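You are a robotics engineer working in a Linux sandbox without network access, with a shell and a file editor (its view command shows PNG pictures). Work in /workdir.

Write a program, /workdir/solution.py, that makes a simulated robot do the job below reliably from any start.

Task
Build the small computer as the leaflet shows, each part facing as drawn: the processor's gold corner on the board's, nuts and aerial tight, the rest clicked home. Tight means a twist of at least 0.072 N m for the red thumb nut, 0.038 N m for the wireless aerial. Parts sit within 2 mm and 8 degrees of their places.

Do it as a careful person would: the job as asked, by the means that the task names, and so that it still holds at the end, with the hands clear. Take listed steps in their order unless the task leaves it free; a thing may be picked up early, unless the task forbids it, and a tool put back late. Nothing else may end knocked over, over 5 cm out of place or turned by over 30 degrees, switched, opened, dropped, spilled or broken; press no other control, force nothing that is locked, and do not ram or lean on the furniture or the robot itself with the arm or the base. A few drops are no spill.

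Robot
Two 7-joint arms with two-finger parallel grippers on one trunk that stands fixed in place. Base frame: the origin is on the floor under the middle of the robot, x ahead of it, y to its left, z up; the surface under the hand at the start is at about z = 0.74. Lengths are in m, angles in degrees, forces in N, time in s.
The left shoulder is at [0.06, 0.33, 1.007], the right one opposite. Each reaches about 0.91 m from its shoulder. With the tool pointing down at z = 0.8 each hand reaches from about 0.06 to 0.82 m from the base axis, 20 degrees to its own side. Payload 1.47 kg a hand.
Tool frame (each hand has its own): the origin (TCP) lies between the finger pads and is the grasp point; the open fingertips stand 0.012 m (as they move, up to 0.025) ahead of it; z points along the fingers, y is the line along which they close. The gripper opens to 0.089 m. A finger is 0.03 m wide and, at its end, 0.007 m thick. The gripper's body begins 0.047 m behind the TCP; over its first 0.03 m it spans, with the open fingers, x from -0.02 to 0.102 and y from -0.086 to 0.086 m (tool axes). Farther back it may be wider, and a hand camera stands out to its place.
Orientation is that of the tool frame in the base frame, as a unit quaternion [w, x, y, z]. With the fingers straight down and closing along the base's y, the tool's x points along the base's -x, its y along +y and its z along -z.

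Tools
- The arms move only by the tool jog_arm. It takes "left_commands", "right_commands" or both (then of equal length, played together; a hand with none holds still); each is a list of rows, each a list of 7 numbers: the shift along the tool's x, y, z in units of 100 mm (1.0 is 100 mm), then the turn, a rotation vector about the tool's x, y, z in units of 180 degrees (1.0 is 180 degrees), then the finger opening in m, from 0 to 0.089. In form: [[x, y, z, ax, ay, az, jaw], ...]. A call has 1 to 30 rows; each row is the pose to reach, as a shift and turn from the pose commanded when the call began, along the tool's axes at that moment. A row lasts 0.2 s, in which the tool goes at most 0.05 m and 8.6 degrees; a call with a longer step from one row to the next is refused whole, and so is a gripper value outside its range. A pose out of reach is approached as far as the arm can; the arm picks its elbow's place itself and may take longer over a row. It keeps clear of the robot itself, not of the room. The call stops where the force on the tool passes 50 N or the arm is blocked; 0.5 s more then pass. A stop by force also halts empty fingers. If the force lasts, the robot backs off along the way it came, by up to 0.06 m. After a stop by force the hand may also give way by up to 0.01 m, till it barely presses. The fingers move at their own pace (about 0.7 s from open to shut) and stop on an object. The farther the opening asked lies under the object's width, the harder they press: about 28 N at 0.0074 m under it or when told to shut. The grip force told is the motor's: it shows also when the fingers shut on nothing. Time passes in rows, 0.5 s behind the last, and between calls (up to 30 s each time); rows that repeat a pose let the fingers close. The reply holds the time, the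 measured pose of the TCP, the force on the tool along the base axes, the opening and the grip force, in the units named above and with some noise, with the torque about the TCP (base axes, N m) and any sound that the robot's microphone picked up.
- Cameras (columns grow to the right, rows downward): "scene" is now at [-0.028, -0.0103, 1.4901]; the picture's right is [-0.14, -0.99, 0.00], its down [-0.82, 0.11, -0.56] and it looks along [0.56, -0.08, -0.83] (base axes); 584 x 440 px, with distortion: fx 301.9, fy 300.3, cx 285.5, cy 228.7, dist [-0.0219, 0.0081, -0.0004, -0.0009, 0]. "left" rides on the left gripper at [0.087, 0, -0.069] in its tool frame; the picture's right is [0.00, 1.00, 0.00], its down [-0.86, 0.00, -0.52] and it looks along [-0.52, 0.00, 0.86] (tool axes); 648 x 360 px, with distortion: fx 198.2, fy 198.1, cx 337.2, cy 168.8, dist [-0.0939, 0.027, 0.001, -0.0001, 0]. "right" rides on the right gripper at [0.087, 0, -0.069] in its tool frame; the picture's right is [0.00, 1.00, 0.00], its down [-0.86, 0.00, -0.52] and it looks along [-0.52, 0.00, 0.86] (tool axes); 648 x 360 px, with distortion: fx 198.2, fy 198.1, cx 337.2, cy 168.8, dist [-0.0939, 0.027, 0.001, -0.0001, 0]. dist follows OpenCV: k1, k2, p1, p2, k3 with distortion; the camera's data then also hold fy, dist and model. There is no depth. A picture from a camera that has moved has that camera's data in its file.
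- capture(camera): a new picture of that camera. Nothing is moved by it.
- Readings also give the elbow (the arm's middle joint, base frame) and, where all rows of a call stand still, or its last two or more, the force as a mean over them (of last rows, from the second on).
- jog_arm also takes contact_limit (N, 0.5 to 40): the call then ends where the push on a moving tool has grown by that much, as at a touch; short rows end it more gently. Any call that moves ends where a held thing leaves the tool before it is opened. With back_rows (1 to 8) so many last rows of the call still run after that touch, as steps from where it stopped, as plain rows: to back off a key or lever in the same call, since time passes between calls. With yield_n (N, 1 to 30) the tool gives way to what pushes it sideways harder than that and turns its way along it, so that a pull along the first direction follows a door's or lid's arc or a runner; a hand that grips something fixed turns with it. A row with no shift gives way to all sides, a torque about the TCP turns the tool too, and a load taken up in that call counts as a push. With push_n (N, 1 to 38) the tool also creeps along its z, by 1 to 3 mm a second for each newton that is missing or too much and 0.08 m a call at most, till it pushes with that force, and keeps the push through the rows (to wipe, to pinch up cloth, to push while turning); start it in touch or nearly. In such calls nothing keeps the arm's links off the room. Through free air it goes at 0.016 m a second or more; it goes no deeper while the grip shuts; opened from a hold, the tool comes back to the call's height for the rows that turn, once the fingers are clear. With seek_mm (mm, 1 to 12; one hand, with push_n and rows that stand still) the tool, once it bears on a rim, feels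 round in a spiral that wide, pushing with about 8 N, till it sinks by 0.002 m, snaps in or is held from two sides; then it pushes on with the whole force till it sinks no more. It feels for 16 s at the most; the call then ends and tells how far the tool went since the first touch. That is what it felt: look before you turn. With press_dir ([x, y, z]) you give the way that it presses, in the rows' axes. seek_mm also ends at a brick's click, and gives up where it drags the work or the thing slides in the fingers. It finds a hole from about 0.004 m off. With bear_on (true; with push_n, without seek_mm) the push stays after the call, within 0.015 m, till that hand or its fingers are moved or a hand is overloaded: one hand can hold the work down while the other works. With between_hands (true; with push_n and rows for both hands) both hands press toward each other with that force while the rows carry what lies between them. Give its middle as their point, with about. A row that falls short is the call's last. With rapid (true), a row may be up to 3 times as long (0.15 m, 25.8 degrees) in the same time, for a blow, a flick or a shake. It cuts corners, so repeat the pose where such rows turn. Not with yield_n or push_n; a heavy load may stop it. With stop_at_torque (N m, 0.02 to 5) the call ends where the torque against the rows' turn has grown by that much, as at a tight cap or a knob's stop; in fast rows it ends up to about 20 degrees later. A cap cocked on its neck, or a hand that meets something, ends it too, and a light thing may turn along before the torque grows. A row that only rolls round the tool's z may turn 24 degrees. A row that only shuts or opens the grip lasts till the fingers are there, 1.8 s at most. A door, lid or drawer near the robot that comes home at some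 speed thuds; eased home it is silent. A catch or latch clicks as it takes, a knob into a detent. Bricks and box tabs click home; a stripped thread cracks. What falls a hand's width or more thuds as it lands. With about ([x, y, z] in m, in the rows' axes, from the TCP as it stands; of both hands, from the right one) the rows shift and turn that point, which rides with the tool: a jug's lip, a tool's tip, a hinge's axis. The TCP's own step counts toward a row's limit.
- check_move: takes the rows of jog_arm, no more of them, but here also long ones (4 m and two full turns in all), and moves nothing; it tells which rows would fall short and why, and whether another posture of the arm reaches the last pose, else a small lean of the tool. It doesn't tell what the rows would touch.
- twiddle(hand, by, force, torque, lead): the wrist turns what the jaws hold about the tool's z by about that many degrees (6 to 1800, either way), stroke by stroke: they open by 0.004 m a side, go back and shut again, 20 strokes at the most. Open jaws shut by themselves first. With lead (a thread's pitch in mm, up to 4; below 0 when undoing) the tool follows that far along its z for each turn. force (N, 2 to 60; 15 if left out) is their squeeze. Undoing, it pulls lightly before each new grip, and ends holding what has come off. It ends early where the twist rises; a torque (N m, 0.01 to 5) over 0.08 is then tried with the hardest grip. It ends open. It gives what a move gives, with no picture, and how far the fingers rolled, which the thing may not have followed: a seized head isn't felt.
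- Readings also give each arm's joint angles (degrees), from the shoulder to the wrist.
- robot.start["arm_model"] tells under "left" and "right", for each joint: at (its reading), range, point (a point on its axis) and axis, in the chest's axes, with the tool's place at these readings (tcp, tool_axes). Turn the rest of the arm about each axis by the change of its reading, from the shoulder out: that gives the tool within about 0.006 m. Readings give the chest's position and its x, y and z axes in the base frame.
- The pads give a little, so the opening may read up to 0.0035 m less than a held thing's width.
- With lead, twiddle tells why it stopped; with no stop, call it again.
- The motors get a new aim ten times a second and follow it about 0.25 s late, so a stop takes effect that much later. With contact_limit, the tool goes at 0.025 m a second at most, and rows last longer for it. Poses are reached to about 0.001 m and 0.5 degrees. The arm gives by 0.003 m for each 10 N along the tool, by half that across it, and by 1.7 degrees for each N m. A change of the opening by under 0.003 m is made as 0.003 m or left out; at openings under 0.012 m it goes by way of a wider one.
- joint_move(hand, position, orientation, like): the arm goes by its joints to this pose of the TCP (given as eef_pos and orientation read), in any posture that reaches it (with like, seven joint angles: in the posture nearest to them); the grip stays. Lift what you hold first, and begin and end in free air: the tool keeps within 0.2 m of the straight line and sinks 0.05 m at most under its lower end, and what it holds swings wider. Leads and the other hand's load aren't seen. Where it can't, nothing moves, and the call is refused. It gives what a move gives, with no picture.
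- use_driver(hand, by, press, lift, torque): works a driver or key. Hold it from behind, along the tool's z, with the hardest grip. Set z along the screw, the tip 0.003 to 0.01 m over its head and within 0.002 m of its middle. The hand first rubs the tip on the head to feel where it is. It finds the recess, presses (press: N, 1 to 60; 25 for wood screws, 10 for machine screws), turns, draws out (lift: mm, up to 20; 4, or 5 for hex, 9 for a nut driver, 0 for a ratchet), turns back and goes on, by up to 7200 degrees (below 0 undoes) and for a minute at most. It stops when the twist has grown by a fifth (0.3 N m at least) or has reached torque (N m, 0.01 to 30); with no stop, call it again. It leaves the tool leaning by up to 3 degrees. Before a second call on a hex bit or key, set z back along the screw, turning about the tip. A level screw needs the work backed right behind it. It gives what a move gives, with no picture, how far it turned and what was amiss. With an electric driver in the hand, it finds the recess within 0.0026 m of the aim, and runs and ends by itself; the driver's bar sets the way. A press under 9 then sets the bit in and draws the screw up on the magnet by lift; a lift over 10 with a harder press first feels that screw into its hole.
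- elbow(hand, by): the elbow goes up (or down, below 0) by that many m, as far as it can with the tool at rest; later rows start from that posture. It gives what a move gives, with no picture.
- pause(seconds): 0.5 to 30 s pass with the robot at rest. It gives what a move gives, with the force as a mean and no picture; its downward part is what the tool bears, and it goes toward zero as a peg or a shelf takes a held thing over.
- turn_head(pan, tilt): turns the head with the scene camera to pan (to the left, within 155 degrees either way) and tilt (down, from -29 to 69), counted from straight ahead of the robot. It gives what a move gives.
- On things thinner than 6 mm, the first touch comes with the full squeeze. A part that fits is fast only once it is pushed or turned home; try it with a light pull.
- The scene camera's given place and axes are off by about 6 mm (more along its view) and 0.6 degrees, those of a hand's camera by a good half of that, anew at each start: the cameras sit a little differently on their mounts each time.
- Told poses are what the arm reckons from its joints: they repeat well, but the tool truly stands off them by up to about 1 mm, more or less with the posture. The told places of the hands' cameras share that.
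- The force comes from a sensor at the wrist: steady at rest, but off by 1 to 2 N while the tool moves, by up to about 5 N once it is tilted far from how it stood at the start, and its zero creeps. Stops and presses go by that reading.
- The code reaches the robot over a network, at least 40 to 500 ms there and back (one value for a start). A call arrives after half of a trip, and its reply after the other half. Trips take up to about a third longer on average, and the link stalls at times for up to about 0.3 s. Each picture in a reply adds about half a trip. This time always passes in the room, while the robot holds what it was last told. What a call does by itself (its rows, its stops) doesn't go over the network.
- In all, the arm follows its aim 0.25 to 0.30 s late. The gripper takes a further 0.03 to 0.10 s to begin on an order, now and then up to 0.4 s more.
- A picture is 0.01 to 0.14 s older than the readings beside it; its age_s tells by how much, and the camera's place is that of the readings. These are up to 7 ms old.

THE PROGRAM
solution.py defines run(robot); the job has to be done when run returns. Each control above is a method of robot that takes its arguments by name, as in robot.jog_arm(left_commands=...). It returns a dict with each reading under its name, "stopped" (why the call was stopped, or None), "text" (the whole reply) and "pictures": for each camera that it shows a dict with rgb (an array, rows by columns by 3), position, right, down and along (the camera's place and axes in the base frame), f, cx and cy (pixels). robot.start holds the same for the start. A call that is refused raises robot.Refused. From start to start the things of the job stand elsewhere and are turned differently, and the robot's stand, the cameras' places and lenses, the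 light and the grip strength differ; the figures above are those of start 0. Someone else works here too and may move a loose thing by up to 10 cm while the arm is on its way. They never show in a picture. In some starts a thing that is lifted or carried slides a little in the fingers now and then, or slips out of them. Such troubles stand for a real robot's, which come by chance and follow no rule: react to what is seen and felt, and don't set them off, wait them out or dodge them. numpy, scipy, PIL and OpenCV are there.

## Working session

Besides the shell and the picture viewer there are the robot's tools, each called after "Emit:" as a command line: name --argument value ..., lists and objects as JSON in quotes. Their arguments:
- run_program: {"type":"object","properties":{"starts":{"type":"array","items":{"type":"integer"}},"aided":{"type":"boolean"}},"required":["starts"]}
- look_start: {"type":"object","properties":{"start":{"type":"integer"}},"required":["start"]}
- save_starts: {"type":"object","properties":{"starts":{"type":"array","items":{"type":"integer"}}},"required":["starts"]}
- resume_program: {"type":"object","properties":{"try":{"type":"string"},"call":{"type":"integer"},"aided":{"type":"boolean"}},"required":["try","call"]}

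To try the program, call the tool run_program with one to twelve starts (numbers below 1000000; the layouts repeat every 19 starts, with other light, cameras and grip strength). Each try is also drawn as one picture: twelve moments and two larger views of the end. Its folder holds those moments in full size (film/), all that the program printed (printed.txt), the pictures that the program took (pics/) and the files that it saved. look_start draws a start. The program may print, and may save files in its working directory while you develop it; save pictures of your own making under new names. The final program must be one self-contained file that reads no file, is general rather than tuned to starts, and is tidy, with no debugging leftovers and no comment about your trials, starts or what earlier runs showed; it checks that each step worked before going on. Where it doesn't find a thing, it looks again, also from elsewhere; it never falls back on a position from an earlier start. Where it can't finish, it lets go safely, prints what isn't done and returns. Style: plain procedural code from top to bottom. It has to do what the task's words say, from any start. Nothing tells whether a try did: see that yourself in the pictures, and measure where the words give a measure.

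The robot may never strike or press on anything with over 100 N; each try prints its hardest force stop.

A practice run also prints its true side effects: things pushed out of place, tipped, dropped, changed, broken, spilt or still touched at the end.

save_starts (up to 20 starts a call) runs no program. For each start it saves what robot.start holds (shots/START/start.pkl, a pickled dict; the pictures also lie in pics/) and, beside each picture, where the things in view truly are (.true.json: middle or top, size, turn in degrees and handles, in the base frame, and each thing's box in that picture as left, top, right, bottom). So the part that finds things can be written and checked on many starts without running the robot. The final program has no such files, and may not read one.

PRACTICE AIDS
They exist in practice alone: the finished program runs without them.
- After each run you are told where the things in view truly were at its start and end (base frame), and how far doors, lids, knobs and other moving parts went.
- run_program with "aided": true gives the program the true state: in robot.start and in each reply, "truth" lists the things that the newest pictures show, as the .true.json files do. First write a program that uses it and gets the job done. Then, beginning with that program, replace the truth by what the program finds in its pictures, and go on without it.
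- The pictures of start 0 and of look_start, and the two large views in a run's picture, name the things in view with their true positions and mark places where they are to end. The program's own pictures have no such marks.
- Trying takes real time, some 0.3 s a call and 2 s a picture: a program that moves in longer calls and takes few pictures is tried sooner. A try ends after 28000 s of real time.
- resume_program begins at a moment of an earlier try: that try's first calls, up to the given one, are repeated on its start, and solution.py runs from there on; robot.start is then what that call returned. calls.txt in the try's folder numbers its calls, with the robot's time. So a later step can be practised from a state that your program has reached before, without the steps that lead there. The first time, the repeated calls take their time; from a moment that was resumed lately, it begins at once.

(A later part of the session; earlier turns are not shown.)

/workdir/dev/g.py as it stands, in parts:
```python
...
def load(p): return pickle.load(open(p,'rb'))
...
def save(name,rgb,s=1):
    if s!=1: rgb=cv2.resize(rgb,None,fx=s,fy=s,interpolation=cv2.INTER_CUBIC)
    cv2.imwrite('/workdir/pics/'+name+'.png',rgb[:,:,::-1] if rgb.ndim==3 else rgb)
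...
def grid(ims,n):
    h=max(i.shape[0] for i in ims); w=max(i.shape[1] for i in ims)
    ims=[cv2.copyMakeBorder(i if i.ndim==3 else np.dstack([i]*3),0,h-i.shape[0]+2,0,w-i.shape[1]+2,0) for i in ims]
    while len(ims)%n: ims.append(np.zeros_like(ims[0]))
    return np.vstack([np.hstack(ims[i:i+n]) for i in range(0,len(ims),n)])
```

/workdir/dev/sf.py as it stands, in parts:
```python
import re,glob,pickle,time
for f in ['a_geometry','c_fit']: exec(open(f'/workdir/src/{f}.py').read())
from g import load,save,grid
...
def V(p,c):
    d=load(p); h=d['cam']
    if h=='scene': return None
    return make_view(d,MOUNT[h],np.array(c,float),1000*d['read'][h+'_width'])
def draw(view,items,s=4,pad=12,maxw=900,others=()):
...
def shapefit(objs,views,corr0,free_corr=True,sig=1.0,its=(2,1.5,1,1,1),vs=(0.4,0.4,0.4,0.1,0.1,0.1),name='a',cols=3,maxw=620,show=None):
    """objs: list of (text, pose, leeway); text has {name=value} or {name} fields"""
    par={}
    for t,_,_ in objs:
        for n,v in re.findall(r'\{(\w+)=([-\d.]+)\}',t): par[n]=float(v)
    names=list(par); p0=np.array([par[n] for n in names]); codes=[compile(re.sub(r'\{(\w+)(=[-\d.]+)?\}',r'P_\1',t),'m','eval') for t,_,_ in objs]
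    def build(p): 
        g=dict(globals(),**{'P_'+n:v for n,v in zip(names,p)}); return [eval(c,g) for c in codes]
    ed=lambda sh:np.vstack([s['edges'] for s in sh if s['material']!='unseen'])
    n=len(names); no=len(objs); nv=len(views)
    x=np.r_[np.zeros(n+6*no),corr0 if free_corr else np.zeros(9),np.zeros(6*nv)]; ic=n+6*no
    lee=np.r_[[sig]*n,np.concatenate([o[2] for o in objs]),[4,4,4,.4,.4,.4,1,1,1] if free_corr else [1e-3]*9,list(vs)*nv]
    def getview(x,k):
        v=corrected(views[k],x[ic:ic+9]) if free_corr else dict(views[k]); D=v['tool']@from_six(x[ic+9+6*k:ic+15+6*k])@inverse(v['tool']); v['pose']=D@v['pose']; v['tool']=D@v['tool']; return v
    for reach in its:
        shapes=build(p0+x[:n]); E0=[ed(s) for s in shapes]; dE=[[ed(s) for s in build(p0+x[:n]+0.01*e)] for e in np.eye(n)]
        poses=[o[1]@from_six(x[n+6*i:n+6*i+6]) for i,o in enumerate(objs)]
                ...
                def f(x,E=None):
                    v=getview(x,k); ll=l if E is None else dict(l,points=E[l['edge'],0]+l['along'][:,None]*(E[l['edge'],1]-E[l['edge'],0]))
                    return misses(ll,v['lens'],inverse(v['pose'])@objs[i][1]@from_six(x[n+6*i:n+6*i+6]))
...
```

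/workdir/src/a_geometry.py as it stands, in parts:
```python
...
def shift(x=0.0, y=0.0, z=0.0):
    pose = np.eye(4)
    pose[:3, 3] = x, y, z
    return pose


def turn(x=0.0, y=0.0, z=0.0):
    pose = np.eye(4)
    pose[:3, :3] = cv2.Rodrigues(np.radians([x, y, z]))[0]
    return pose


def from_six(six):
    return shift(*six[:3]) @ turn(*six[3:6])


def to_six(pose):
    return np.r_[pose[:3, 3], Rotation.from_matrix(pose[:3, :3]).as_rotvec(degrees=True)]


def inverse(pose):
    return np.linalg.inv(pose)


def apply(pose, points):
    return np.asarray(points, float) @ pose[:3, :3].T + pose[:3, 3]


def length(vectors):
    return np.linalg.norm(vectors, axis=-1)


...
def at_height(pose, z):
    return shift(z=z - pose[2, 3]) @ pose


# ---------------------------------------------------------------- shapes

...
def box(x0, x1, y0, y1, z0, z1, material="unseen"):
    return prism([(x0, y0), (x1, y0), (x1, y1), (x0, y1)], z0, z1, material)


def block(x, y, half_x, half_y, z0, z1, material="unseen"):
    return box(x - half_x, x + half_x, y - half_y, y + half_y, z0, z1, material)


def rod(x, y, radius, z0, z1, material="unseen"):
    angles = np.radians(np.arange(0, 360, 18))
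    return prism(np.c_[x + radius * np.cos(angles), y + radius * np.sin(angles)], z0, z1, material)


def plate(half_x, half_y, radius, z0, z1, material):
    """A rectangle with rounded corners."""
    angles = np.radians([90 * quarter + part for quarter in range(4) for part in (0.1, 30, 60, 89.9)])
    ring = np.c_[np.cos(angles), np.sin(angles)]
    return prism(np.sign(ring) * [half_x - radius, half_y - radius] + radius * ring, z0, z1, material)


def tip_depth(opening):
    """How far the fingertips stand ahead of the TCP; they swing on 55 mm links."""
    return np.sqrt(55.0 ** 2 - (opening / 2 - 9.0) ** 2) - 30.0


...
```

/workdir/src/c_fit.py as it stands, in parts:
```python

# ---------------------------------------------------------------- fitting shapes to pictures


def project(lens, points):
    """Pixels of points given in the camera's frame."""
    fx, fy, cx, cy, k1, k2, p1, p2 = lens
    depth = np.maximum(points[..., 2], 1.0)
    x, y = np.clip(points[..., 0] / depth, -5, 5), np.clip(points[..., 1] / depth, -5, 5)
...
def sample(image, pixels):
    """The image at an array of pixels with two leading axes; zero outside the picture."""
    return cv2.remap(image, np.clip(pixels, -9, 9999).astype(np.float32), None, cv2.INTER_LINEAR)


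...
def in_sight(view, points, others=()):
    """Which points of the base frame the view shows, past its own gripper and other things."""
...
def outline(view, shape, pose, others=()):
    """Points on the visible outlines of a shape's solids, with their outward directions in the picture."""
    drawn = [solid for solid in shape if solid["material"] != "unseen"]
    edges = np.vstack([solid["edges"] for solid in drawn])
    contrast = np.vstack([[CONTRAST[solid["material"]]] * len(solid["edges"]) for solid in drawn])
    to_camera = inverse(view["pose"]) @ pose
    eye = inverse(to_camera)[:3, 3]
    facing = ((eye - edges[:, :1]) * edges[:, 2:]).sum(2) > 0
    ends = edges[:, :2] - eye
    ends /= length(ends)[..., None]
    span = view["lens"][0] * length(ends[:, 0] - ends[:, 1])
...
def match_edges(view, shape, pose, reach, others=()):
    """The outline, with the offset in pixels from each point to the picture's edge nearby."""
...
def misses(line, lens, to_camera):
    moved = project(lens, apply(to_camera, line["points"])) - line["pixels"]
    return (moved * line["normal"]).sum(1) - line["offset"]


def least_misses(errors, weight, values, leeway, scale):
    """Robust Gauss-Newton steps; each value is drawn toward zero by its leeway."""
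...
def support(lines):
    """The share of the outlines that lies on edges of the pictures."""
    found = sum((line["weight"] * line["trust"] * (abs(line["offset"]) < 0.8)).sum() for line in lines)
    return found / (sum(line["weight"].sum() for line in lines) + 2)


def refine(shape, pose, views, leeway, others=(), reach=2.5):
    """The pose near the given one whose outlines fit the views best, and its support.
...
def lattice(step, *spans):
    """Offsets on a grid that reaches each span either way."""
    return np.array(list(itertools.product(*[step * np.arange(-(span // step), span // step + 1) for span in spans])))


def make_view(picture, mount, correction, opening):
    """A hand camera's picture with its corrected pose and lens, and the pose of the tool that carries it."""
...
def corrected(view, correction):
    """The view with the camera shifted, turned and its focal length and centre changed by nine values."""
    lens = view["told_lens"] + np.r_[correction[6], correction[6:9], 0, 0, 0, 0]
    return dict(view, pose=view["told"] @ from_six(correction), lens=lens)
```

```bash
cd /workdir
cd dev; cat > c1.py <<'E'
from sf import *
import sys
M0=shift(87, 0, -69) @ turn(y=-31.17) @ turn(z=90)
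FRAME=[plate(124.7,99.6,8,-5,0,"white"),box(-85,45,-96.5,-91.5,0,0.2,"red"),block(102,-40,7.9,39.4,0,23,"black"),rod(104,70,5.5,0,12,"gold"),rod(104,70,3,12,17.5,"gold"),*[rod(x-20,y,2,0,20.5,"any") for x in (-77,77) for y in (-77,77)]]
def calib(views,T,fixlens=False):
    nv=len(views); x=np.zeros(15+6*nv); lee=np.r_[3,3,4,.4,.4,.4,[1e-3]*3 if fixlens else [1,1,1],9,9,9,1,1,3,[.4,.4,.4,.1,.1,.1]*nv]
    for reach in (6,5,3,2,1,1,1):
        def vw(x,k):
            v=corrected(views[k],x[:9]); D=v['tool']@from_six(x[15+6*k:21+6*k])@inverse(v['tool']); v['pose']=D@v['pose']; return v
        L=[match_edges(vw(x,k),FRAME,T@from_six(x[9:15]),reach) for k in range(nv)]
        def err(x):
            V_=[vw(x,k) for k in range(nv)]
            return np.concatenate([misses(l,v['lens'],inverse(v['pose'])@T@from_six(x[9:15])) for l,v in zip(L,V_)])
        x=least_misses(err,np.concatenate([l['weight']*l['trust'] for l in L]),x,lee,0.4*reach)
    return x,support(L),np.median(abs(err(x)))
R={}
for run in sorted(glob.glob('../runs/00[89]_*'),key=lambda s:s[-1]):
    tr=pickle.load(open(run+'/truth.pkl','rb')); f=[t for t in tr if t['name']=='open computer frame'][0]
    T=shift(1000*f['centre'][0],1000*f['centre'][1],752)@turn(z=f['yaw']); S=sorted(glob.glob(run+'/snap*'))
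    for h,o in (('left',0),('right',12)):
        D=[load(p) for p in S[o:o+12]]; views=[make_view(d,M0,np.zeros(9),1000*d['read'][h+'_width']) for d in D]
        off=np.mean([to_six(inverse(v['tool'])@d['pose']) for v,d in zip(views,D)],0)
        x,s,m=calib(views[4:10],T)
        print(run[-1],h[0],x[:9],'fr',x[9:15],'%.2f %.2f'%(s,m),x[15:].reshape(-1,6).std(0)[[0,1,2,3]],'tcp',off[:3])
        R[run,h]=x
pickle.dump(R,open('cal.pkl','wb'))
E
time python3 c1.py
```

```text
0 l [ 1.37  0.25  2.87  0.06  0.12 -0.11 -0.51 -0.4  -0.23] fr [ 0.03  0.03  0.11 -0.06  0.06 -0.12] 0.97 0.10 [0.08 0.09 0.13 0.02] tcp [0.45 1.04 0.08]
0 r [-0.27  0.55 -2.69 -0.04  0.07  0.37  0.75 -0.31 -0.09] fr [-0.11  0.12  0.63  0.03  0.03 -0.05] 0.97 0.19 [0.14 0.11 0.12 0.02] tcp [0.08 0.51 0.07]
1 l [ 1.03  4.15 -3.75 -0.24 -0.05 -0.05 -0.04 -0.6  -0.29] fr [ 0.65 -0.25  0.24 -0.07 -0.17  0.66] 0.96 0.16 [0.12 0.12 0.19 0.02] tcp [0.57 1.01 0.11]
1 r [ 3.23  2.27  4.22 -0.25  0.08  0.06 -0.28 -0.6  -0.17] fr [ 0.45  0.7   0.36  0.01 -0.15  0.66] 0.97 0.13 [0.13 0.07 0.18 0.02] tcp [0.2  0.54 0.06]
2 l [ 0.61  2.03  1.24 -0.15  0.21 -0.21 -0.38 -0.55 -0.33] fr [ 0.14  0.05  1.45 -0.11 -0.09  0.47] 0.98 0.10 [0.2  0.13 0.29 0.03] tcp [0.45 0.99 0.06]
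2 r [-0.76 -2.8  -0.83  0.1  -0.17 -0.07 -0.07 -0.36 -0.41] fr [-0.29  0.92 -0.16 -0.02  0.11  0.32] 0.98 0.12 [0.06 0.06 0.1  0.02] tcp [0.06 0.51 0.03]
3 l [-0.3  -0.41  5.32 -0.16  0.    0.04  0.13 -0.66 -0.23] fr [ 0.43  0.37 -0.48 -0.06  0.03  0.08] 0.98 0.14 [0.05 0.04 0.07 0.02] tcp [0.51 1.07 0.06]
3 r [ 0.72  2.85 -4.32  0.28  0.22 -0.06  0.   -0.45 -0.51] fr [-0.5   0.39  0.99 -0.13  0.18  0.05] 0.98 0.11 [0.17 0.1  0.08 0.03] tcp [0.04 0.7  0.03]
4 l [ 3.81  2.93  0.16  0.21 -0.13 -0.19  0.2  -0.23  0.22] fr [ 0.19  0.33 -0.01  0.01  0.03  0.44] 0.95 0.17 [0.1  0.07 0.1  0.02] tcp [0.43 0.97 0.25]
4 r [ 2.98  1.28 -0.64  0.01  0.18 -0.1   0.06 -0.39  0.15] fr [-0.01  0.18  0.24 -0.03  0.07  0.27] 0.96 0.15 [0.14 0.04 0.12 0.01] tcp [-0.01  0.56  0.05]
5 l [ 4.35  2.43  1.11 -0.2  -0.24  0.04  0.25 -0.71 -0.24] fr [ 0.58 -0.1  -0.28 -0.03 -0.03  0.13] 0.93 0.16 [0.08 0.07 0.18 0.02] tcp [0.53 1.02 0.04]
5 r [ 2.55  1.95  3.54 -0.26 -0.   -0.19  0.74 -0.64  0.13] fr [ 0.25 -0.46 -0.29 -0.01  0.02  0.15] 0.93 0.23 [0.1  0.14 0.11 0.01] tcp [0.1  0.57 0.03]
6 l [-2.71  0.49 -0.8  -0.02  0.4   0.16  0.41 -0.43  0.06] fr [ 0.3  -0.23 -0.28 -0.03  0.04  0.22] 0.98 0.16 [0.05 0.04 0.11 0.02] tcp [0.63 1.04 0.1 ]
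6 r [-2.06  2.5   4.44 -0.25  0.11 -0.17  0.96 -0.45  0.19] fr [-0.01 -0.32  0.8  -0.12  0.06 -0.09] 0.97 0.19 [0.13 0.11 0.17 0.02] tcp [0.   0.58 0.02]
7 l [-0.   -2.61  1.94 -0.05  0.2   0.18 -0.4  -0.8  -0.05] fr [ 0.13 -0.12  0.02 -0.01 -0.06 -0.31] 0.96 0.14 [0.19 0.09 0.16 0.02] tcp [0.49 1.01 0.05]
7 r [ 0.59 -2.11 -0.05  0.1   0.36 -0.15  0.1  -0.35  0.26] fr [-0.22 -0.56  0.16 -0.07 -0.04 -0.34] 0.95 0.17 [0.1  0.1  0.19 0.02] tcp [-0.01  0.56  0.09]
8 l [ 4.58 -0.45  6.26  0.05 -0.18 -0.03 -0.06 -0.76 -0.18] fr [ 0.45  0.26  0.11 -0.06 -0.05  0.27] 0.96 0.13 [0.1  0.12 0.15 0.02] tcp [0.5  0.99 0.06]
8 r [ 0.66 -1.34 -0.21  0.06 -0.06  0.03 -0.12 -0.67 -0.52] fr [ 0.42 -0.3  -0.61 -0.14 -0.07  0.03] 0.98 0.12 [0.03 0.1  0.15 0.01] tcp [-0.01  0.69  0.15]
9 l [ 3.08 -2.36 -7.84  0.35 -0.04 -0.07  0.31 -0.6  -0.12] fr [ 0.05  0.15 -0.7  -0.05 -0.04  0.  ] 0.97 0.18 [0.11 0.05 0.13 0.02] tcp [0.46 1.07 0.17]
9 r [ 1.78  0.76 -6.46  0.11 -0.02 -0.21  0.32 -0.36 -0.5 ] fr [ 0.67  1.1   0.16  0.01  0.06 -0.26] 0.98 0.16 [0.08 0.06 0.1  0.01] tcp [0.23 0.62 0.01]
real	0m12.704s
user	0m24.013s
sys	0m0.204s
```

```bash
cd /workdir/dev; export OMP_NUM_THREADS=1 OPENBLAS_NUM_THREADS=1; cat > c2.py <<'E'
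exec(open('c1.py').read().split('R={}')[0])
from scipy.optimize import least_squares
def fingers(w,p):
    t=tip_depth(w)+p[0]; S=[]
    for s in (-1,1):
        h=w/2+p[1]
        def b(hx,y0,y1,z0,z1,m): return block(0,s*(h+(y0+y1)/2),hx,(y1-y0)/2,t-z0,t-z1,m)
        S+=[b(p[2],0,1.5,36,p[3],'black'),b(p[4],1.3,p[5],40,0,'black'),b(p[6],4,p[7],45,p[8],'black'),b(17,-1,30,90,30,'unseen')]
    return S
p0=np.array([0,0,14,1,14.5,6.3,9,14,10.])
data=[]
for run in sorted(glob.glob('../runs/00[89]_*'),key=lambda s:s[-1]):
    tr=pickle.load(open(run+'/truth.pkl','rb')); f=[t for t in tr if t['name']=='open computer frame'][0]
    T=shift(1000*f['centre'][0],1000*f['centre'][1],752)@turn(z=f['yaw']); S=sorted(glob.glob(run+'/snap*'))
    for h,o in (('left',0),('right',12)):
        D=[load(p) for p in S[o:o+12]]
        for d in D: d['cx']-=.5; d['cy']-=.5
        views=[make_view(d,M0,np.zeros(9),1000*d['read'][h+'_width']) for d in D]
        x,s,m=calib(views[4:10],T,True)
        data.append((run[-1],h,x,[corrected(v,x[:9]) for v in views[9:12]]))
gs=gripper_shape; gripper_shape=lambda w:[]
def cost(p,offs=None):
    r=[]
    for i,(_,h,x,vs) in enumerate(data):
        for v in vs:
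            l=match_edges(v,fingers(v['opening'],p),v['tool']@shift(*offs[i]),1.5); r.append(np.sum(l['weight']*(l['trust']*np.minimum(abs(l['offset']),1)+1-l['trust']))/l['weight'].sum())
    return np.mean(r)
offs=np.zeros((len(data),3)); p=p0.copy()
for it in range(3):
    for i,(_,h,x,vs) in enumerate(data):
        o=[to_six(inverse(v['tool'])@refine(fingers(v['opening'],p),v['tool'],[v],[1,1,1,.01,.01,.01],reach=1.5)[0])[:3] for v in vs]; offs[i]=np.mean(o[:2],0)
        if it==2: print(_,h[0],*o,x[9:12])
    if it==2: break
    c=cost(p,offs)
    for st in (0.6,0.2):
        for j in range(1,len(p)):
            for sg in (1,-1):
                while True:
                    q=p.copy(); q[j]+=sg*st; cq=cost(q,offs)
                    if cq<c: p,c=q,cq
                    else: break
    print(p,c)
for k in (0,1): print(offs[k::2].mean(0),offs[k::2].std(0))
save('a',grid([draw(v,[(fingers(v['opening'],p),v['tool']@shift(*offs[7]))],3) for v in data[7][3]],3))
E
time python3 c2.py
```

```text
[ 0.   0.  14.   1.  14.5  6.3  9.  14.  10. ] nan
[ 0.   0.  14.   1.  14.5  6.3  9.  14.  10. ] nan
0 l [ 0. -0.  0.] [0. 0. 0.] [-0.  0.  0.] [ 0.    0.04 -0.31]
0 r [ 0. -0.  0.] [ 0. -0. -0.] [ 0. -0. -0.] [-0.11  0.13  0.88]
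1 l [0. 0. 0.] [0. 0. 0.] [0. 0. 0.] [ 0.65 -0.24  0.12]
1 r [ 0. -0.  0.] [0. 0. 0.] [0. 0. 0.] [0.43 0.71 0.03]
2 l [0. 0. 0.] [0. 0. 0.] [-0.  0.  0.] [0.12 0.06 1.16]
2 r [0. 0. 0.] [ 0.  0. -0.] [ 0. -0.  0.] [-0.29  0.92 -0.24]
3 l [-0.  0.  0.] [0. 0. 0.] [0. 0. 0.] [ 0.44  0.37 -0.54]
3 r [-0.  0.  0.] [-0. -0.  0.] [0. 0. 0.] [-0.5   0.39  0.99]
4 l [0. 0. 0.] [-0. -0.  0.] [-0.  0.  0.] [ 0.17  0.35 -0.19]
4 r [ 0. -0. -0.] [0. 0. 0.] [0. 0. 0.] [-0.03  0.18 -0.  ]
5 l [ 0.  0. -0.] [-0.  0.  0.] [-0.  0.  0.] [ 0.57 -0.09 -0.26]
5 r [ 0. -0.  0.] [-0. -0. -0.] [0. 0. 0.] [ 0.24 -0.45 -0.12]
6 l [ 0.  0. -0.] [0. 0. 0.] [0. 0. 0.] [ 0.29 -0.25 -0.26]
6 r [ 0. -0.  0.] [0. 0. 0.] [0. 0. 0.] [-0.02 -0.3   1.08]
7 l [0. 0. 0.] [-0.  0.  0.] [-0.  0.  0.] [ 0.15 -0.13 -0.44]
7 r [0. 0. 0.] [0. 0. 0.] [0. 0. 0.] [-0.23 -0.54 -0.1 ]
8 l [-0.  0.  0.] [0. 0. 0.] [0. 0. 0.] [ 0.45  0.26 -0.06]
8 r [0. 0. 0.] [-0.  0.  0.] [0. 0. 0.] [ 0.42 -0.32 -0.66]
9 l [-0. -0.  0.] [0. 0. 0.] [ 0. -0.  0.] [ 0.06  0.14 -0.7 ]
9 r [0. 0. 0.] [0. 0. 0.] [0. 0. 0.] [0.67 1.12 0.33]
[0. 0. 0.] [0. 0. 0.]
[ 0.  0. -0.] [0. 0. 0.]/workdir/dev/c2.py:26: RuntimeWarning: invalid value encountered in scalar divide
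  l=match_edges(v,fingers(v['opening'],p),v['tool']@shift(*offs[i]),1.5); r.append(np.sum(l['weight']*(l['trust']*np.minimum(abs(l['offset']),1)+1-l['trust']))/l['weight'].sum())

real	0m29.846s
user	0m29.119s
sys	0m0.692s
```

View /workdir/pics/a.png

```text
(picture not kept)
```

```bash
cd /workdir/dev; export OMP_NUM_THREADS=1 OPENBLAS_NUM_THREADS=1; sed -i 's/^gs=gripper_shape; gripper_shape=lambda w:\[\]/import sf; sf.gripper_shape=lambda w:[]/' c2.py; time python3 c2.py
```

```text
[ 0.   0.  13.8  1.  14.9  7.5  8.  14.  10.8] 0.38305979461599377
[ 0.   0.  14.   1.  14.9  7.5  8.  14.  10.8] 0.3566401685156148
0 l [ 0.35  1.04 -0.7 ] [ 0.35  1.   -0.93] [-0.51  0.98  0.06] [ 0.    0.04 -0.31]
0 r [ 0.1   0.49 -1.65] [-0.05  0.43 -1.82] [-0.95  0.44 -0.7 ] [-0.11  0.13  0.88]
1 l [ 0.35  1.27 -0.48] [ 0.42  1.25 -0.78] [-0.34  1.23  0.15] [ 0.65 -0.24  0.12]
1 r [-0.05  0.68 -0.39] [-0.01  0.63 -0.71] [-0.74  0.61  0.11] [0.43 0.71 0.03]
2 l [ 0.53  1.14 -0.84] [ 0.61  1.07 -1.  ] [-0.11  1.06 -0.2 ] [0.12 0.06 1.16]
2 r [-0.16  0.79 -0.7 ] [-0.12  0.71 -0.87] [-0.8   0.71 -0.19] [-0.29  0.92 -0.24]
3 l [ 0.32  1.07 -0.26] [ 0.29  1.09 -0.44] [-0.37  1.07  0.33] [ 0.44  0.37 -0.54]
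3 r [-0.13  0.67 -0.71] [-0.07  0.66 -0.78] [-0.72  0.68 -0.16] [-0.5   0.39  0.99]
4 l [ 0.31  0.99 -0.61] [ 0.35  0.95 -0.97] [-0.5   0.93  0.04] [ 0.17  0.35 -0.19]
4 r [-0.01  0.57 -0.88] [-0.56  0.51 -0.52] [-0.63  0.51 -0.41] [-0.03  0.18 -0.  ]
5 l [ 0.3   1.04 -0.59] [ 0.54  1.02 -1.17] [-0.43  0.98 -0.04] [ 0.57 -0.09 -0.26]
5 r [-0.12  0.59 -0.15] [-0.06  0.5  -0.76] [-0.77  0.45  0.25] [ 0.24 -0.45 -0.12]
6 l [ 0.33  1.07 -0.77] [ 0.33  1.06 -1.  ] [-0.47  1.09  0.07] [ 0.29 -0.25 -0.26]
6 r [ 0.14  0.8  -1.88] [-0.13  0.8  -2.13] [-1.04  0.81 -0.89] [-0.02 -0.3   1.08]
7 l [ 0.22  1.15 -0.45] [ 0.04  1.13 -0.4 ] [-0.47  1.12  0.02] [ 0.15 -0.13 -0.44]
7 r [-0.31  0.76 -0.47] [-0.19  0.73 -0.94] [-1.02  0.72  0.03] [-0.23 -0.54 -0.1 ]
8 l [ 0.62  1.11 -0.97] [ 0.42  1.06 -1.11] [-0.25  1.   -0.18] [ 0.45  0.26 -0.06]
8 r [-0.15  0.52 -0.51] [-0.4   0.48 -0.44] [-0.44  0.46 -0.38] [ 0.42 -0.32 -0.66]
9 l [ 0.27  1.12 -0.4 ] [ 0.17  1.09 -0.7 ] [-0.52  1.06  0.29] [ 0.06  0.14 -0.7 ]
9 r [-0.21  0.63 -0.52] [-0.17  0.62 -0.7 ] [-0.81  0.63  0.08] [0.67 1.12 0.33]
[ 0.36  1.09 -0.73] [0.12 0.07 0.22]
[-0.13  0.63 -0.88] [0.11 0.11 0.51]
real	0m28.680s
user	0m28.008s
sys	0m0.640s
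```

View /workdir/pics/a.png

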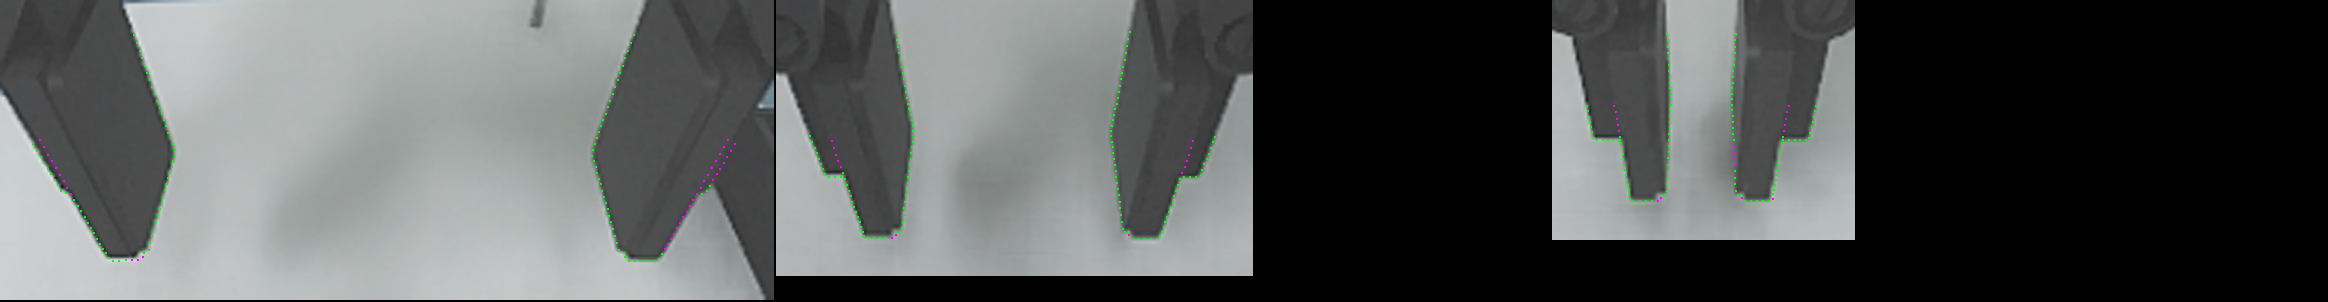

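```bash
cd /workdir/dev
cat > t1.py <<'E'
from sf import *
M0=shift(87, 0, -69) @ turn(y=-31.17) @ turn(z=90)
ims=[]
for run in sorted(glob.glob('../runs/00[89]_*'),key=lambda s:s[-1]):
    S=sorted(glob.glob(run+'/snap*')); tr=pickle.load(open(run+'/truth.pkl','rb')); f=1000*np.array([t for t in tr if t['name']=='open computer frame'][0]['centre']); b=1000*np.array([t for t in tr if t['name']=='blue mainboard'][0]['centre'])
    for o in (0,12):
        out=[]
        for k in (0,3,6):
            v=make_view(load(S[o+k]),M0,np.zeros(9),89); P=lattice(10,250,500,0)+[450,0,740]; P=P[in_sight(v,P)]
            c=lambda P:np.median(sample(v['image'],project(v['lens'],apply(inverse(v['pose']),P))[None])[0],0).round()
            if k<6: out+=[c(P)]
            if k: out+=[c(lattice(5,40,40,0)+f)]
        print(run[-1],o,*out,'grain %.1f'%v['grain'])
    if run[-1] in '057': ims+=[load(S[k])['rgb'] for k in (1,3,13)]
save('a',grid(ims,3))
E
python3 t1.py
```

```text
0 0 [ 87. 116. 132.] [ 94. 120. 134.] [170. 167. 162.] [186. 183. 178.] grain 1.5
0 12 [ 80. 105. 120.] [ 79. 103. 117.] [157. 159. 158.] [165. 168. 166.] grain 2.0
1 0 [105. 150. 178.] [ 97. 132. 153.] [175. 187. 190.] [183. 195. 199.] grain 1.9
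1 12 [ 78. 116. 141.] [ 77. 110. 132.] [162. 173. 176.] [177. 190. 193.] grain 2.1
2 0 [ 97. 129. 140.] [105. 136. 144.] [183. 181. 168.] [186. 184. 171.] grain 1.9
2 12 [ 78. 110. 119.] [ 90. 126. 136.] [170. 179. 172.] [170. 180. 173.] grain 1.1
3 0 [ 82. 120. 144.] [ 80. 110. 135.] [139. 147. 150.] [144. 152. 155.] grain 1.7
3 12 [ 72.  99. 120.] [ 79. 109. 131.] [158. 163. 163.] [153. 159. 159.] grain 1.0
4 0 [ 95. 130. 149.] [ 92. 122. 135.] [160. 163. 159.] [173. 176. 172.] grain 2.0
4 12 [ 73.  98. 111.] [ 92. 121. 132.] [175. 178. 173.] [156. 158. 154.] grain 1.7
5 0 [ 93. 129. 149.] [ 85. 120. 142.] [172. 177. 178.] [164. 168. 169.] grain 1.6
5 12 [ 81. 124. 149.] [ 80. 121. 145.] [172. 186. 193.] [177. 193. 199.] grain 1.1
6 0 [107. 141. 160.] [ 93. 122. 138.] [182. 183. 182.] [205. 207. 206.] grain 1.2
6 12 [ 82. 113. 135.] [ 98. 133. 155.] [206. 212. 215.] [175. 179. 182.] grain 1.2
7 0 [ 86. 118. 131.] [ 93. 126. 136.] [158. 163. 156.] [172. 177. 170.] grain 1.3
7 12 [ 75. 106. 120.] [ 90. 124. 135.] [165. 172. 167.] [156. 163. 158.] grain 1.8
8 0 [103. 135. 146.] [ 81. 105. 115.] [181. 179. 168.] [221. 219. 206.] grain 1.8
8 12 [ 77. 105. 119.] [ 81. 111. 124.] [166. 169. 161.] [178. 181. 173.] grain 1.1
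9 0 [ 98. 126. 139.] [101. 125. 135.] [162. 157. 147.] [168. 163. 154.] grain 1.9
9 12 [ 90. 120. 134.] [ 88. 115. 126.] [158. 159. 152.] [169. 170. 162.] grain 1.4
```

View /workdir/pics/a.png

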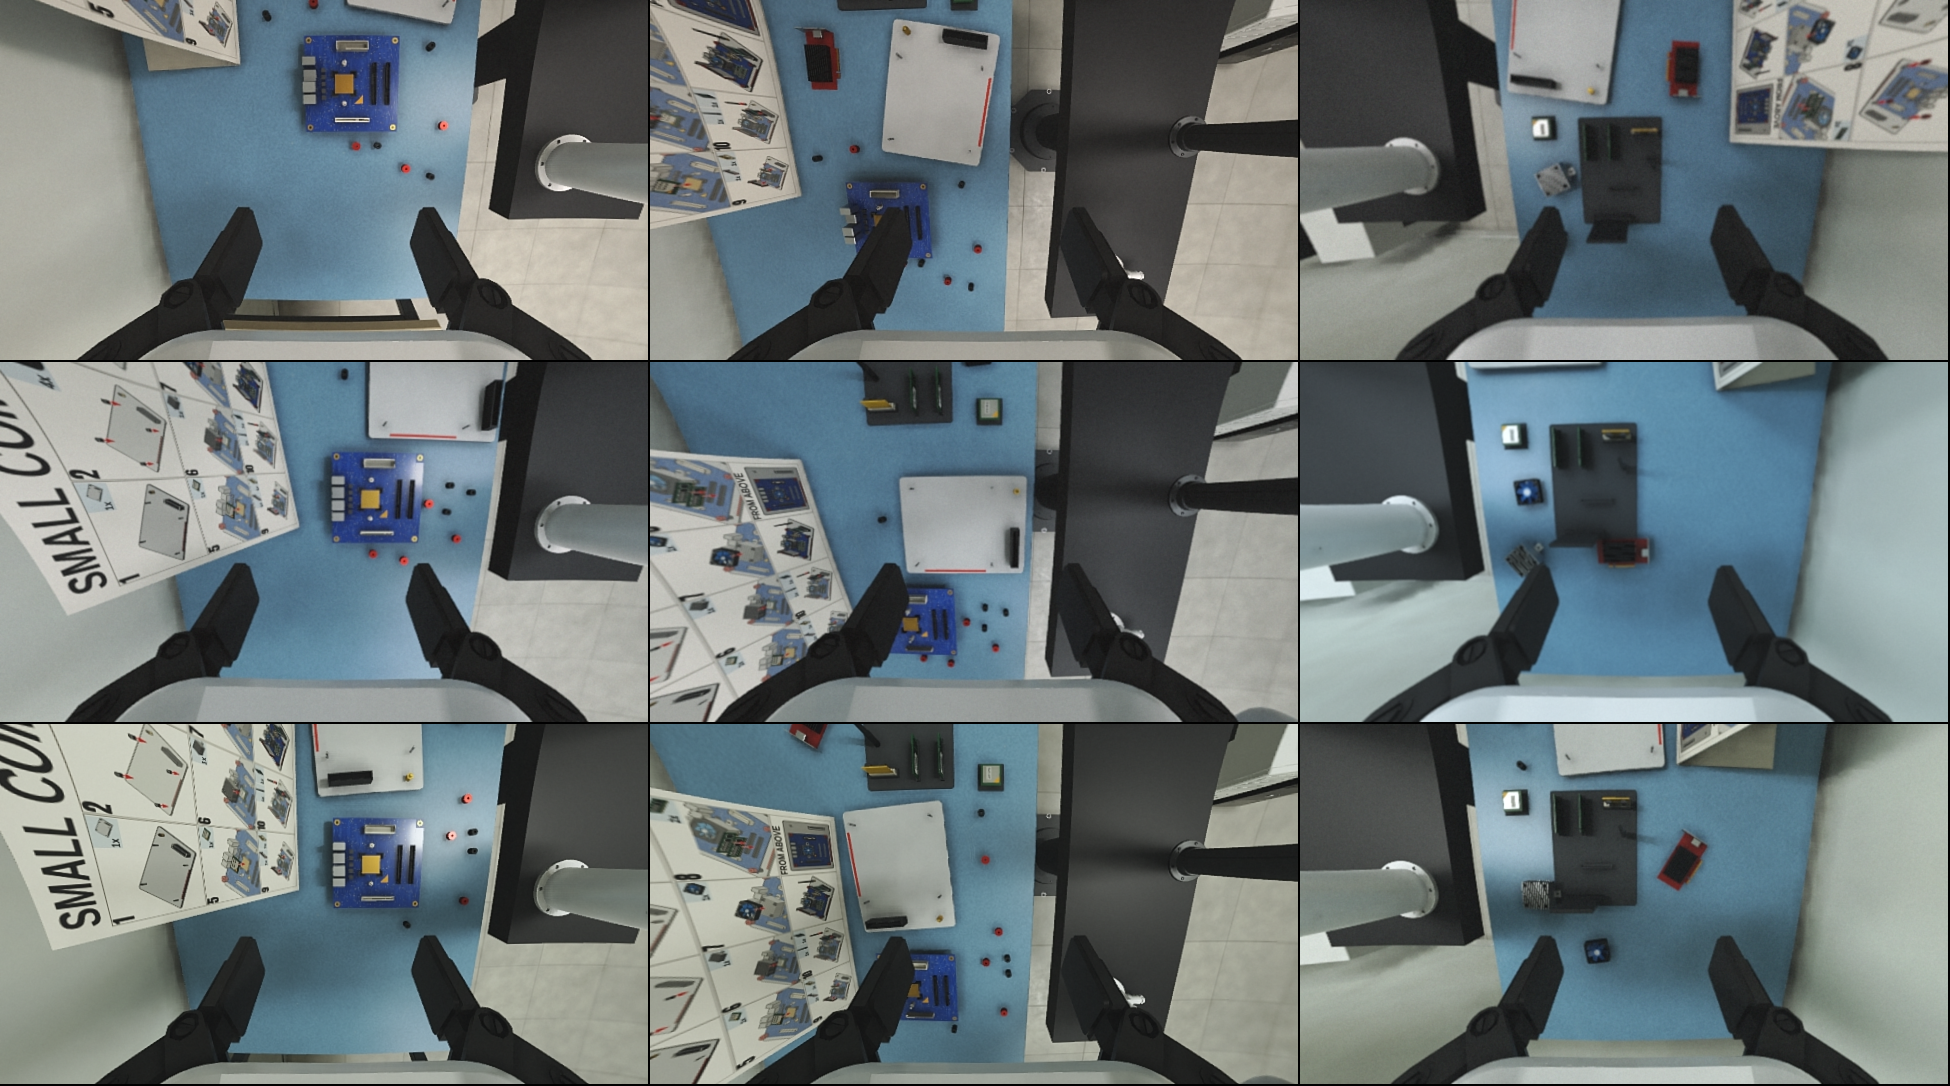

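```bash
cd /workdir; python3 - <<'E'
s=open('src/a_geometry.py').read()
i=s.index('# ---------------------------------------------------------------- shapes')
s=s[:i]+'''# ---------------------------------------------------------------- shapes: lists of convex solids


def prism(outline, low, high, material):
    """A convex solid over a counter-clockwise outline."""
    outline = np.array(outline, float)
    count = len(outline)
    foot, top = np.c_[outline, [low] * count], np.c_[outline, [high] * count]
    up = np.tile([0.0, 0.0, 1.0], (count, 1))
    sides = np.cross(np.roll(foot, -1, 0) - foot, up)
    sides /= length(sides)[:, None]
    edges = np.vstack([np.stack([foot, np.roll(foot, -1, 0), sides, -up], 1),
                       np.stack([top, np.roll(top, -1, 0), sides, up], 1),
                       np.stack([foot, top, sides, np.roll(sides, 1, 0)], 1)])
    corners = np.vstack([foot, top])
    return {"edges": edges, "corners": corners, "material": material, "outlined": True,
            "middle": corners.mean(0), "radius": length(corners - corners.mean(0)).max(),
            "normals": np.vstack([sides, up[0], -up[0]]), "limits": np.r_[(sides * foot).sum(1), high, -low]}


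def box(x0, x1, y0, y1, z0, z1, material="black"):
    return prism([(x0, y0), (x1, y0), (x1, y1), (x0, y1)], z0, z1, material)


def block(x, y, half_x, half_y, z0, z1, material="black"):
    return box(x - half_x, x + half_x, y - half_y, y + half_y, z0, z1, material)


def rod(x, y, radius, z0, z1, material="black"):
    angles = np.radians(np.arange(0, 360, 18))
    return prism(np.c_[x + radius * np.cos(angles), y + radius * np.sin(angles)], z0, z1, material)


def plate(half_x, half_y, radius, z0, z1, material="black"):
    """A rectangle with rounded corners."""
    angles = np.radians([90 * quarter + part for quarter in range(4) for part in (0.1, 30, 60, 89.9)])
    ring = np.c_[np.cos(angles), np.sin(angles)]
    return prism(np.sign(ring) * [half_x - radius, half_y - radius] + radius * ring, z0, z1, material)


def faint(solid):
    """A solid whose outline doesn't show clearly in pictures."""
    return dict(solid, outlined=False)


def square(half):
    return [(-half, -half), (half, -half), (half, half), (-half, half)]


def corners_of(shape, pose=np.eye(4)):
    return apply(pose, np.vstack([solid["corners"] for solid in shape]))


def separations(shape, other, pose):
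    """For each pair of solids, how far the other's lies outside the best face of the shape's."""
    heights = np.vstack([solid["normals"] for solid in shape]) @ corners_of(other, pose).T
    heights -= np.concatenate([solid["limits"] for solid in shape])[:, None]
    heights = np.minimum.reduceat(heights, np.cumsum([0] + [len(solid["corners"]) for solid in other[:-1]]), 1)
    return np.maximum.reduceat(heights, np.cumsum([0] + [len(solid["limits"]) for solid in shape[:-1]]), 0)


def clearance(shape, pose, others):
    """The smallest gap between a shape and other shapes at their poses; below zero where they overlap."""
    return min([np.maximum(separations(shape, other, inverse(pose) @ at),
                           separations(other, shape, inverse(at) @ pose).T).min() for other, at in others], default=99)


def tip_depth(opening):
    """How far the fingertips stand ahead of the TCP; they swing on 55 mm links."""
    return np.sqrt(55.0 ** 2 - (opening / 2 - 9.0) ** 2) - 30.3


def gripper_shape(opening):
    tip, half = tip_depth(opening), opening / 2
    solids = [box(-22, 22, -45, 45, -80, -45), box(-38, 38, -52, 52, -220, -80)]
    for side in (-1, 1):
        solids += [block(0, side * (half + 3.7), 15, 3.7, tip - 40, tip),
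                   block(0, side * (half + 7), 8.5, 7, tip - 40, tip - 10.5),
                   block(0, side * (half + 10), 17, 10, tip - 60, tip - 36),
                   block(0, side * (half + 16), 12, 12, tip - 70, tip - 42),
                   block(0, side * (half + 26), 10, 16, -100, tip - 56)]
    return solids
'''
open('src/a_geometry.py','w').write(s)
s=open('src/c_fit.py').read()
s=s.replace('if solid["material"] != "unseen"]','if solid["outlined"]]')
s=s.replace('''to pictures

''','''to pictures

# For each material, a mix of red, green and blue that is higher on it than beside it.
CONTRAST = {"black": (-1, -1, -1), "red": (1, -0.8, -0.5), "gold": (1, 0, -1), "white": (1, 0, -0.3),
            "blue": (0, -1, 0.6), "green": (0, 0, 0), "metal": (0, 0, 0)}

''',1)
open('src/c_fit.py','w').write(s)
E
cat > src/b_models.py <<'E'


# ---------------------------------------------------------------- the kit

TABLE = 740.0
STUDS = [(x - 20, y) for x, y in square(77)]
PORTS = [(-37.7, -23, 27), (-18.8, -1.4, 29), (2.8, 21.1, 15), (26.2, 39.8, 27)]

# All parts have the frame's axes when they are fitted: x toward the drive's dock, y away from the red stripe.
SHAPES = {
    "frame": [plate(124.7, 99.6, 8, -5, 0, "white"), box(-85, 45, -96.5, -91.5, 0, 0.2, "red"),
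              block(102, -40, 7.9, 39.4, 0, 23), rod(104, 70, 5.5, 0, 12, "gold"), rod(104, 70, 3, 12, 17.5, "gold"),
              *[rod(x, y, 2, 0, 20.5, "metal") for x, y in STUDS]],
    "leaflet": [box(-207, 207, 0, 310, -3, 0, "white")],
    "holder": [plate(114.8, 84.8, 6, -3, 0), faint(block(98, -20, 7.8, 39.4, 0, 23)),
               faint(block(-65, -64, 37, 3.6, 0, 8)), faint(block(-65, -18, 37, 3.6, 0, 8)),
               faint(block(-85, 48, 8, 28, 0, 8)), faint(block(33, 6, 3.6, 32, 0, 8))],
    "stand": [block(0, 0, 55, 55, -26.6, -1.6)],
    "spacer": [rod(0, 0, 6.55, 0, 14)],
    "board": [block(0, 0, 85, 85, -1.6, 0, "blue"), *[rod(x, y, 5.1, 0, 0.1, "gold") for x, y in square(77)],
              block(0, 14, 16.6, 16.6, 3.8, 4, "gold"), *[faint(block(x, y + 14, 5.5, 5.5, 0, 3.7)) for x, y in square(17)],
              prism([(-34.2, -20.1), (-18.8, -20.1), (-34.2, -4.6)], 0, 0.1, "gold"),
              block(0, -40, 36.7, 3.6, 0, 7), block(0, -64, 36.7, 3.6, 0, 7),
              block(-64, 0, 3.6, 30.9, 0, 10, "white"), block(64, 0, 7.2, 27.5, 0, 12.2, "white"),
              *[rod(x, 14, 3.8, 0, 11.5, "white") for x in (-35, 35)],
              *[faint(rod(x, 14, 1.9, 11.5, 20, "white")) for x in (-35, 35)],
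              *[block(12.08 * k, 50.8, 3.6, 3.6, 0, 5, "metal") for k in range(-2, 3)],
              *[faint(box(x0, x1, 63, 85, 0, top - 0.2, "metal")) for x0, x1, top in PORTS],
              *[box(x0, x1, 63, 85, top - 0.2, top, "white") for x0, x1, top in PORTS]],
    "nut": [rod(0, 0, 8.05, 3, 13, "red"), rod(0, 0, 5, 0, 3, "red"), rod(0, 0, 2.1, 13, 13.1, "metal")],
    "processor": [block(0, 0, 18.8, 18.8, 0, 1.4, "green"), faint(block(0, 0, 15.3, 15.3, 1.4, 4.1, "white")),
                  block(0, 0, 15.3, 15.3, 4.1, 4.2, "white"),
                  prism([(-15.3, -15.3), (-3.5, -15.3), (-15.3, -3.5)], 4.2, 4.3, "gold")],
    "heat sink": [block(0, 0, 26.6, 27, 0, 29.5, "metal"), *[block(x, 0, 7.5, 7, 3.5, 5, "white") for x in (-34.5, 34.5)],
                  *[block(x, 0, 2.3, 2.3, 5, 5.1) for x in (-35, 35)],
                  *[block(x, y, 3.7, 3.7, 29.5, 29.7) for x, y in square(20)],
                  *[faint(rod(x, y, 1.7, 29.7, 34.5)) for x, y in square(20)]],
    "fan": [plate(25, 25, 4.9, 0, 14.6), faint(rod(0, 0, 17, 14.6, 14.65, "blue")), rod(0, 0, 6, 14.65, 14.7, "white")],
    "memory": [block(0, 0, 34, 0.7, 0, 30, "green"), faint(block(0, 0, 30, 1.9, 11, 25)),
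               box(-29, 5.1, -2.1, -1.9, 12.6, 23.8, "white")],
    "graphics card": [box(-0.8, 0.8, -50, 55.6, 8, 62.2, "red"), faint(box(-0.8, 0.8, -28, 28, 3.8, 8, "red")),
                      box(-0.8, 0.8, -28, -18, 0, 3.8, "gold"), box(-0.8, 0.8, -14, 28, 0, 3.8, "gold"),
                      box(0.8, 12, -35.9, 29.8, 16.9, 56.8), box(-4.7, 13.8, 55.6, 56.6, 12.1, 70.4, "metal"),
                      box(0.8, 7.4, 44.3, 55.6, 26.3, 41.8, "metal")],
    "power module": [block(0, 0, 4.2, 24.9, 0, 13, "white"), box(-3.6, -1.9, -23, 23, 13, 40, "gold"),
                     faint(box(-1.9, 5.5, -19, 19, 14, 37))],
    "aerial": [rod(0, 0, 6.1, 0, 22), faint(rod(0, 0, 5.6, 22, 36)), rod(0, 0, 4.5, 36, 65), rod(0, 0, 3.9, 65, 100)],
    "drive": [block(0, 0, 3.3, 34.9, 0, 100), box(3.3, 3.5, -28.5, 28.5, 50.3, 59.5, "green")],
}
E
cd dev; python3 - <<'E'
s=open('sf.py').read()
s=s.replace("for f in ['a_geometry','c_fit']: exec(open(f'/workdir/src/{f}.py').read())","import os; os.environ['OPENBLAS_NUM_THREADS']='1'\nfor f in sorted(glob.glob('/workdir/src/*.py')): exec(compile(open(f).read(),f,'exec'))")
s=s.replace("if s['material']!='unseen'","if s['outlined']").replace("MOUNT={","MOUNTS={").replace("MOUNT[h]","MOUNTS[h]")
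open('sf.py','w').write(s)
E
cat > s1.py <<'E'
from sf import *
R=pickle.load(open('cal.pkl','rb'))
NAMES={'open computer frame':('frame',752),'blue mainboard':('board',766.6),'new processor':('processor',754),'black spacer':('spacer',740),'red thumb nut':('nut',740),'finned heat sink':('heat sink',740),'small cooling fan':('fan',740),'yellow power module':('power module',744),'short memory module':('memory',746)}
def getrun(run):
    tr=pickle.load(open(run+'/truth.pkl','rb')); S=sorted(glob.glob(run+'/snap*'))
    T=[(NAMES[t['name']][0],shift(1000*t['centre'][0],1000*t['centre'][1],NAMES[t['name']][1])@turn(z=t['yaw'])) for t in tr if t['name'] in NAMES]
    b=dict(T)['board']; T+=[('holder',at_height(b@shift(530,-5),743))]
    return T,[V(p,R[run,'left' if i<12 else 'right'][:9]) for i,p in enumerate(S)]
RUNS=sorted(glob.glob('../runs/00[89]_*'),key=lambda s:s[-1])
if __name__=='__main__':
    rows=[]
    for run in RUNS:
        T,vs=getrun(run); D=dict(T); row=[]
        for k,r in (('processor',35),('heat sink',50),('fan',40),('spacer',20),('nut',20),('board',110),('holder',140)):
            c=D[k][:3,3]; v=min(vs[:4]+vs[12:16],key=lambda v:length(v['pose'][:3,3]-c))
            a=np.linspace(-r,r,150); P=np.stack([*np.meshgrid(a,-a),np.full((150,150),8)],-1)
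            row.append(sample(v['image'],project(v['lens'],apply(inverse(v['pose'])@D[k],P))).astype(np.uint8))
        rows.append(np.vstack(row))
    save('a',np.hstack(rows))
E
python3 s1.py
```

```text
(no output)
```

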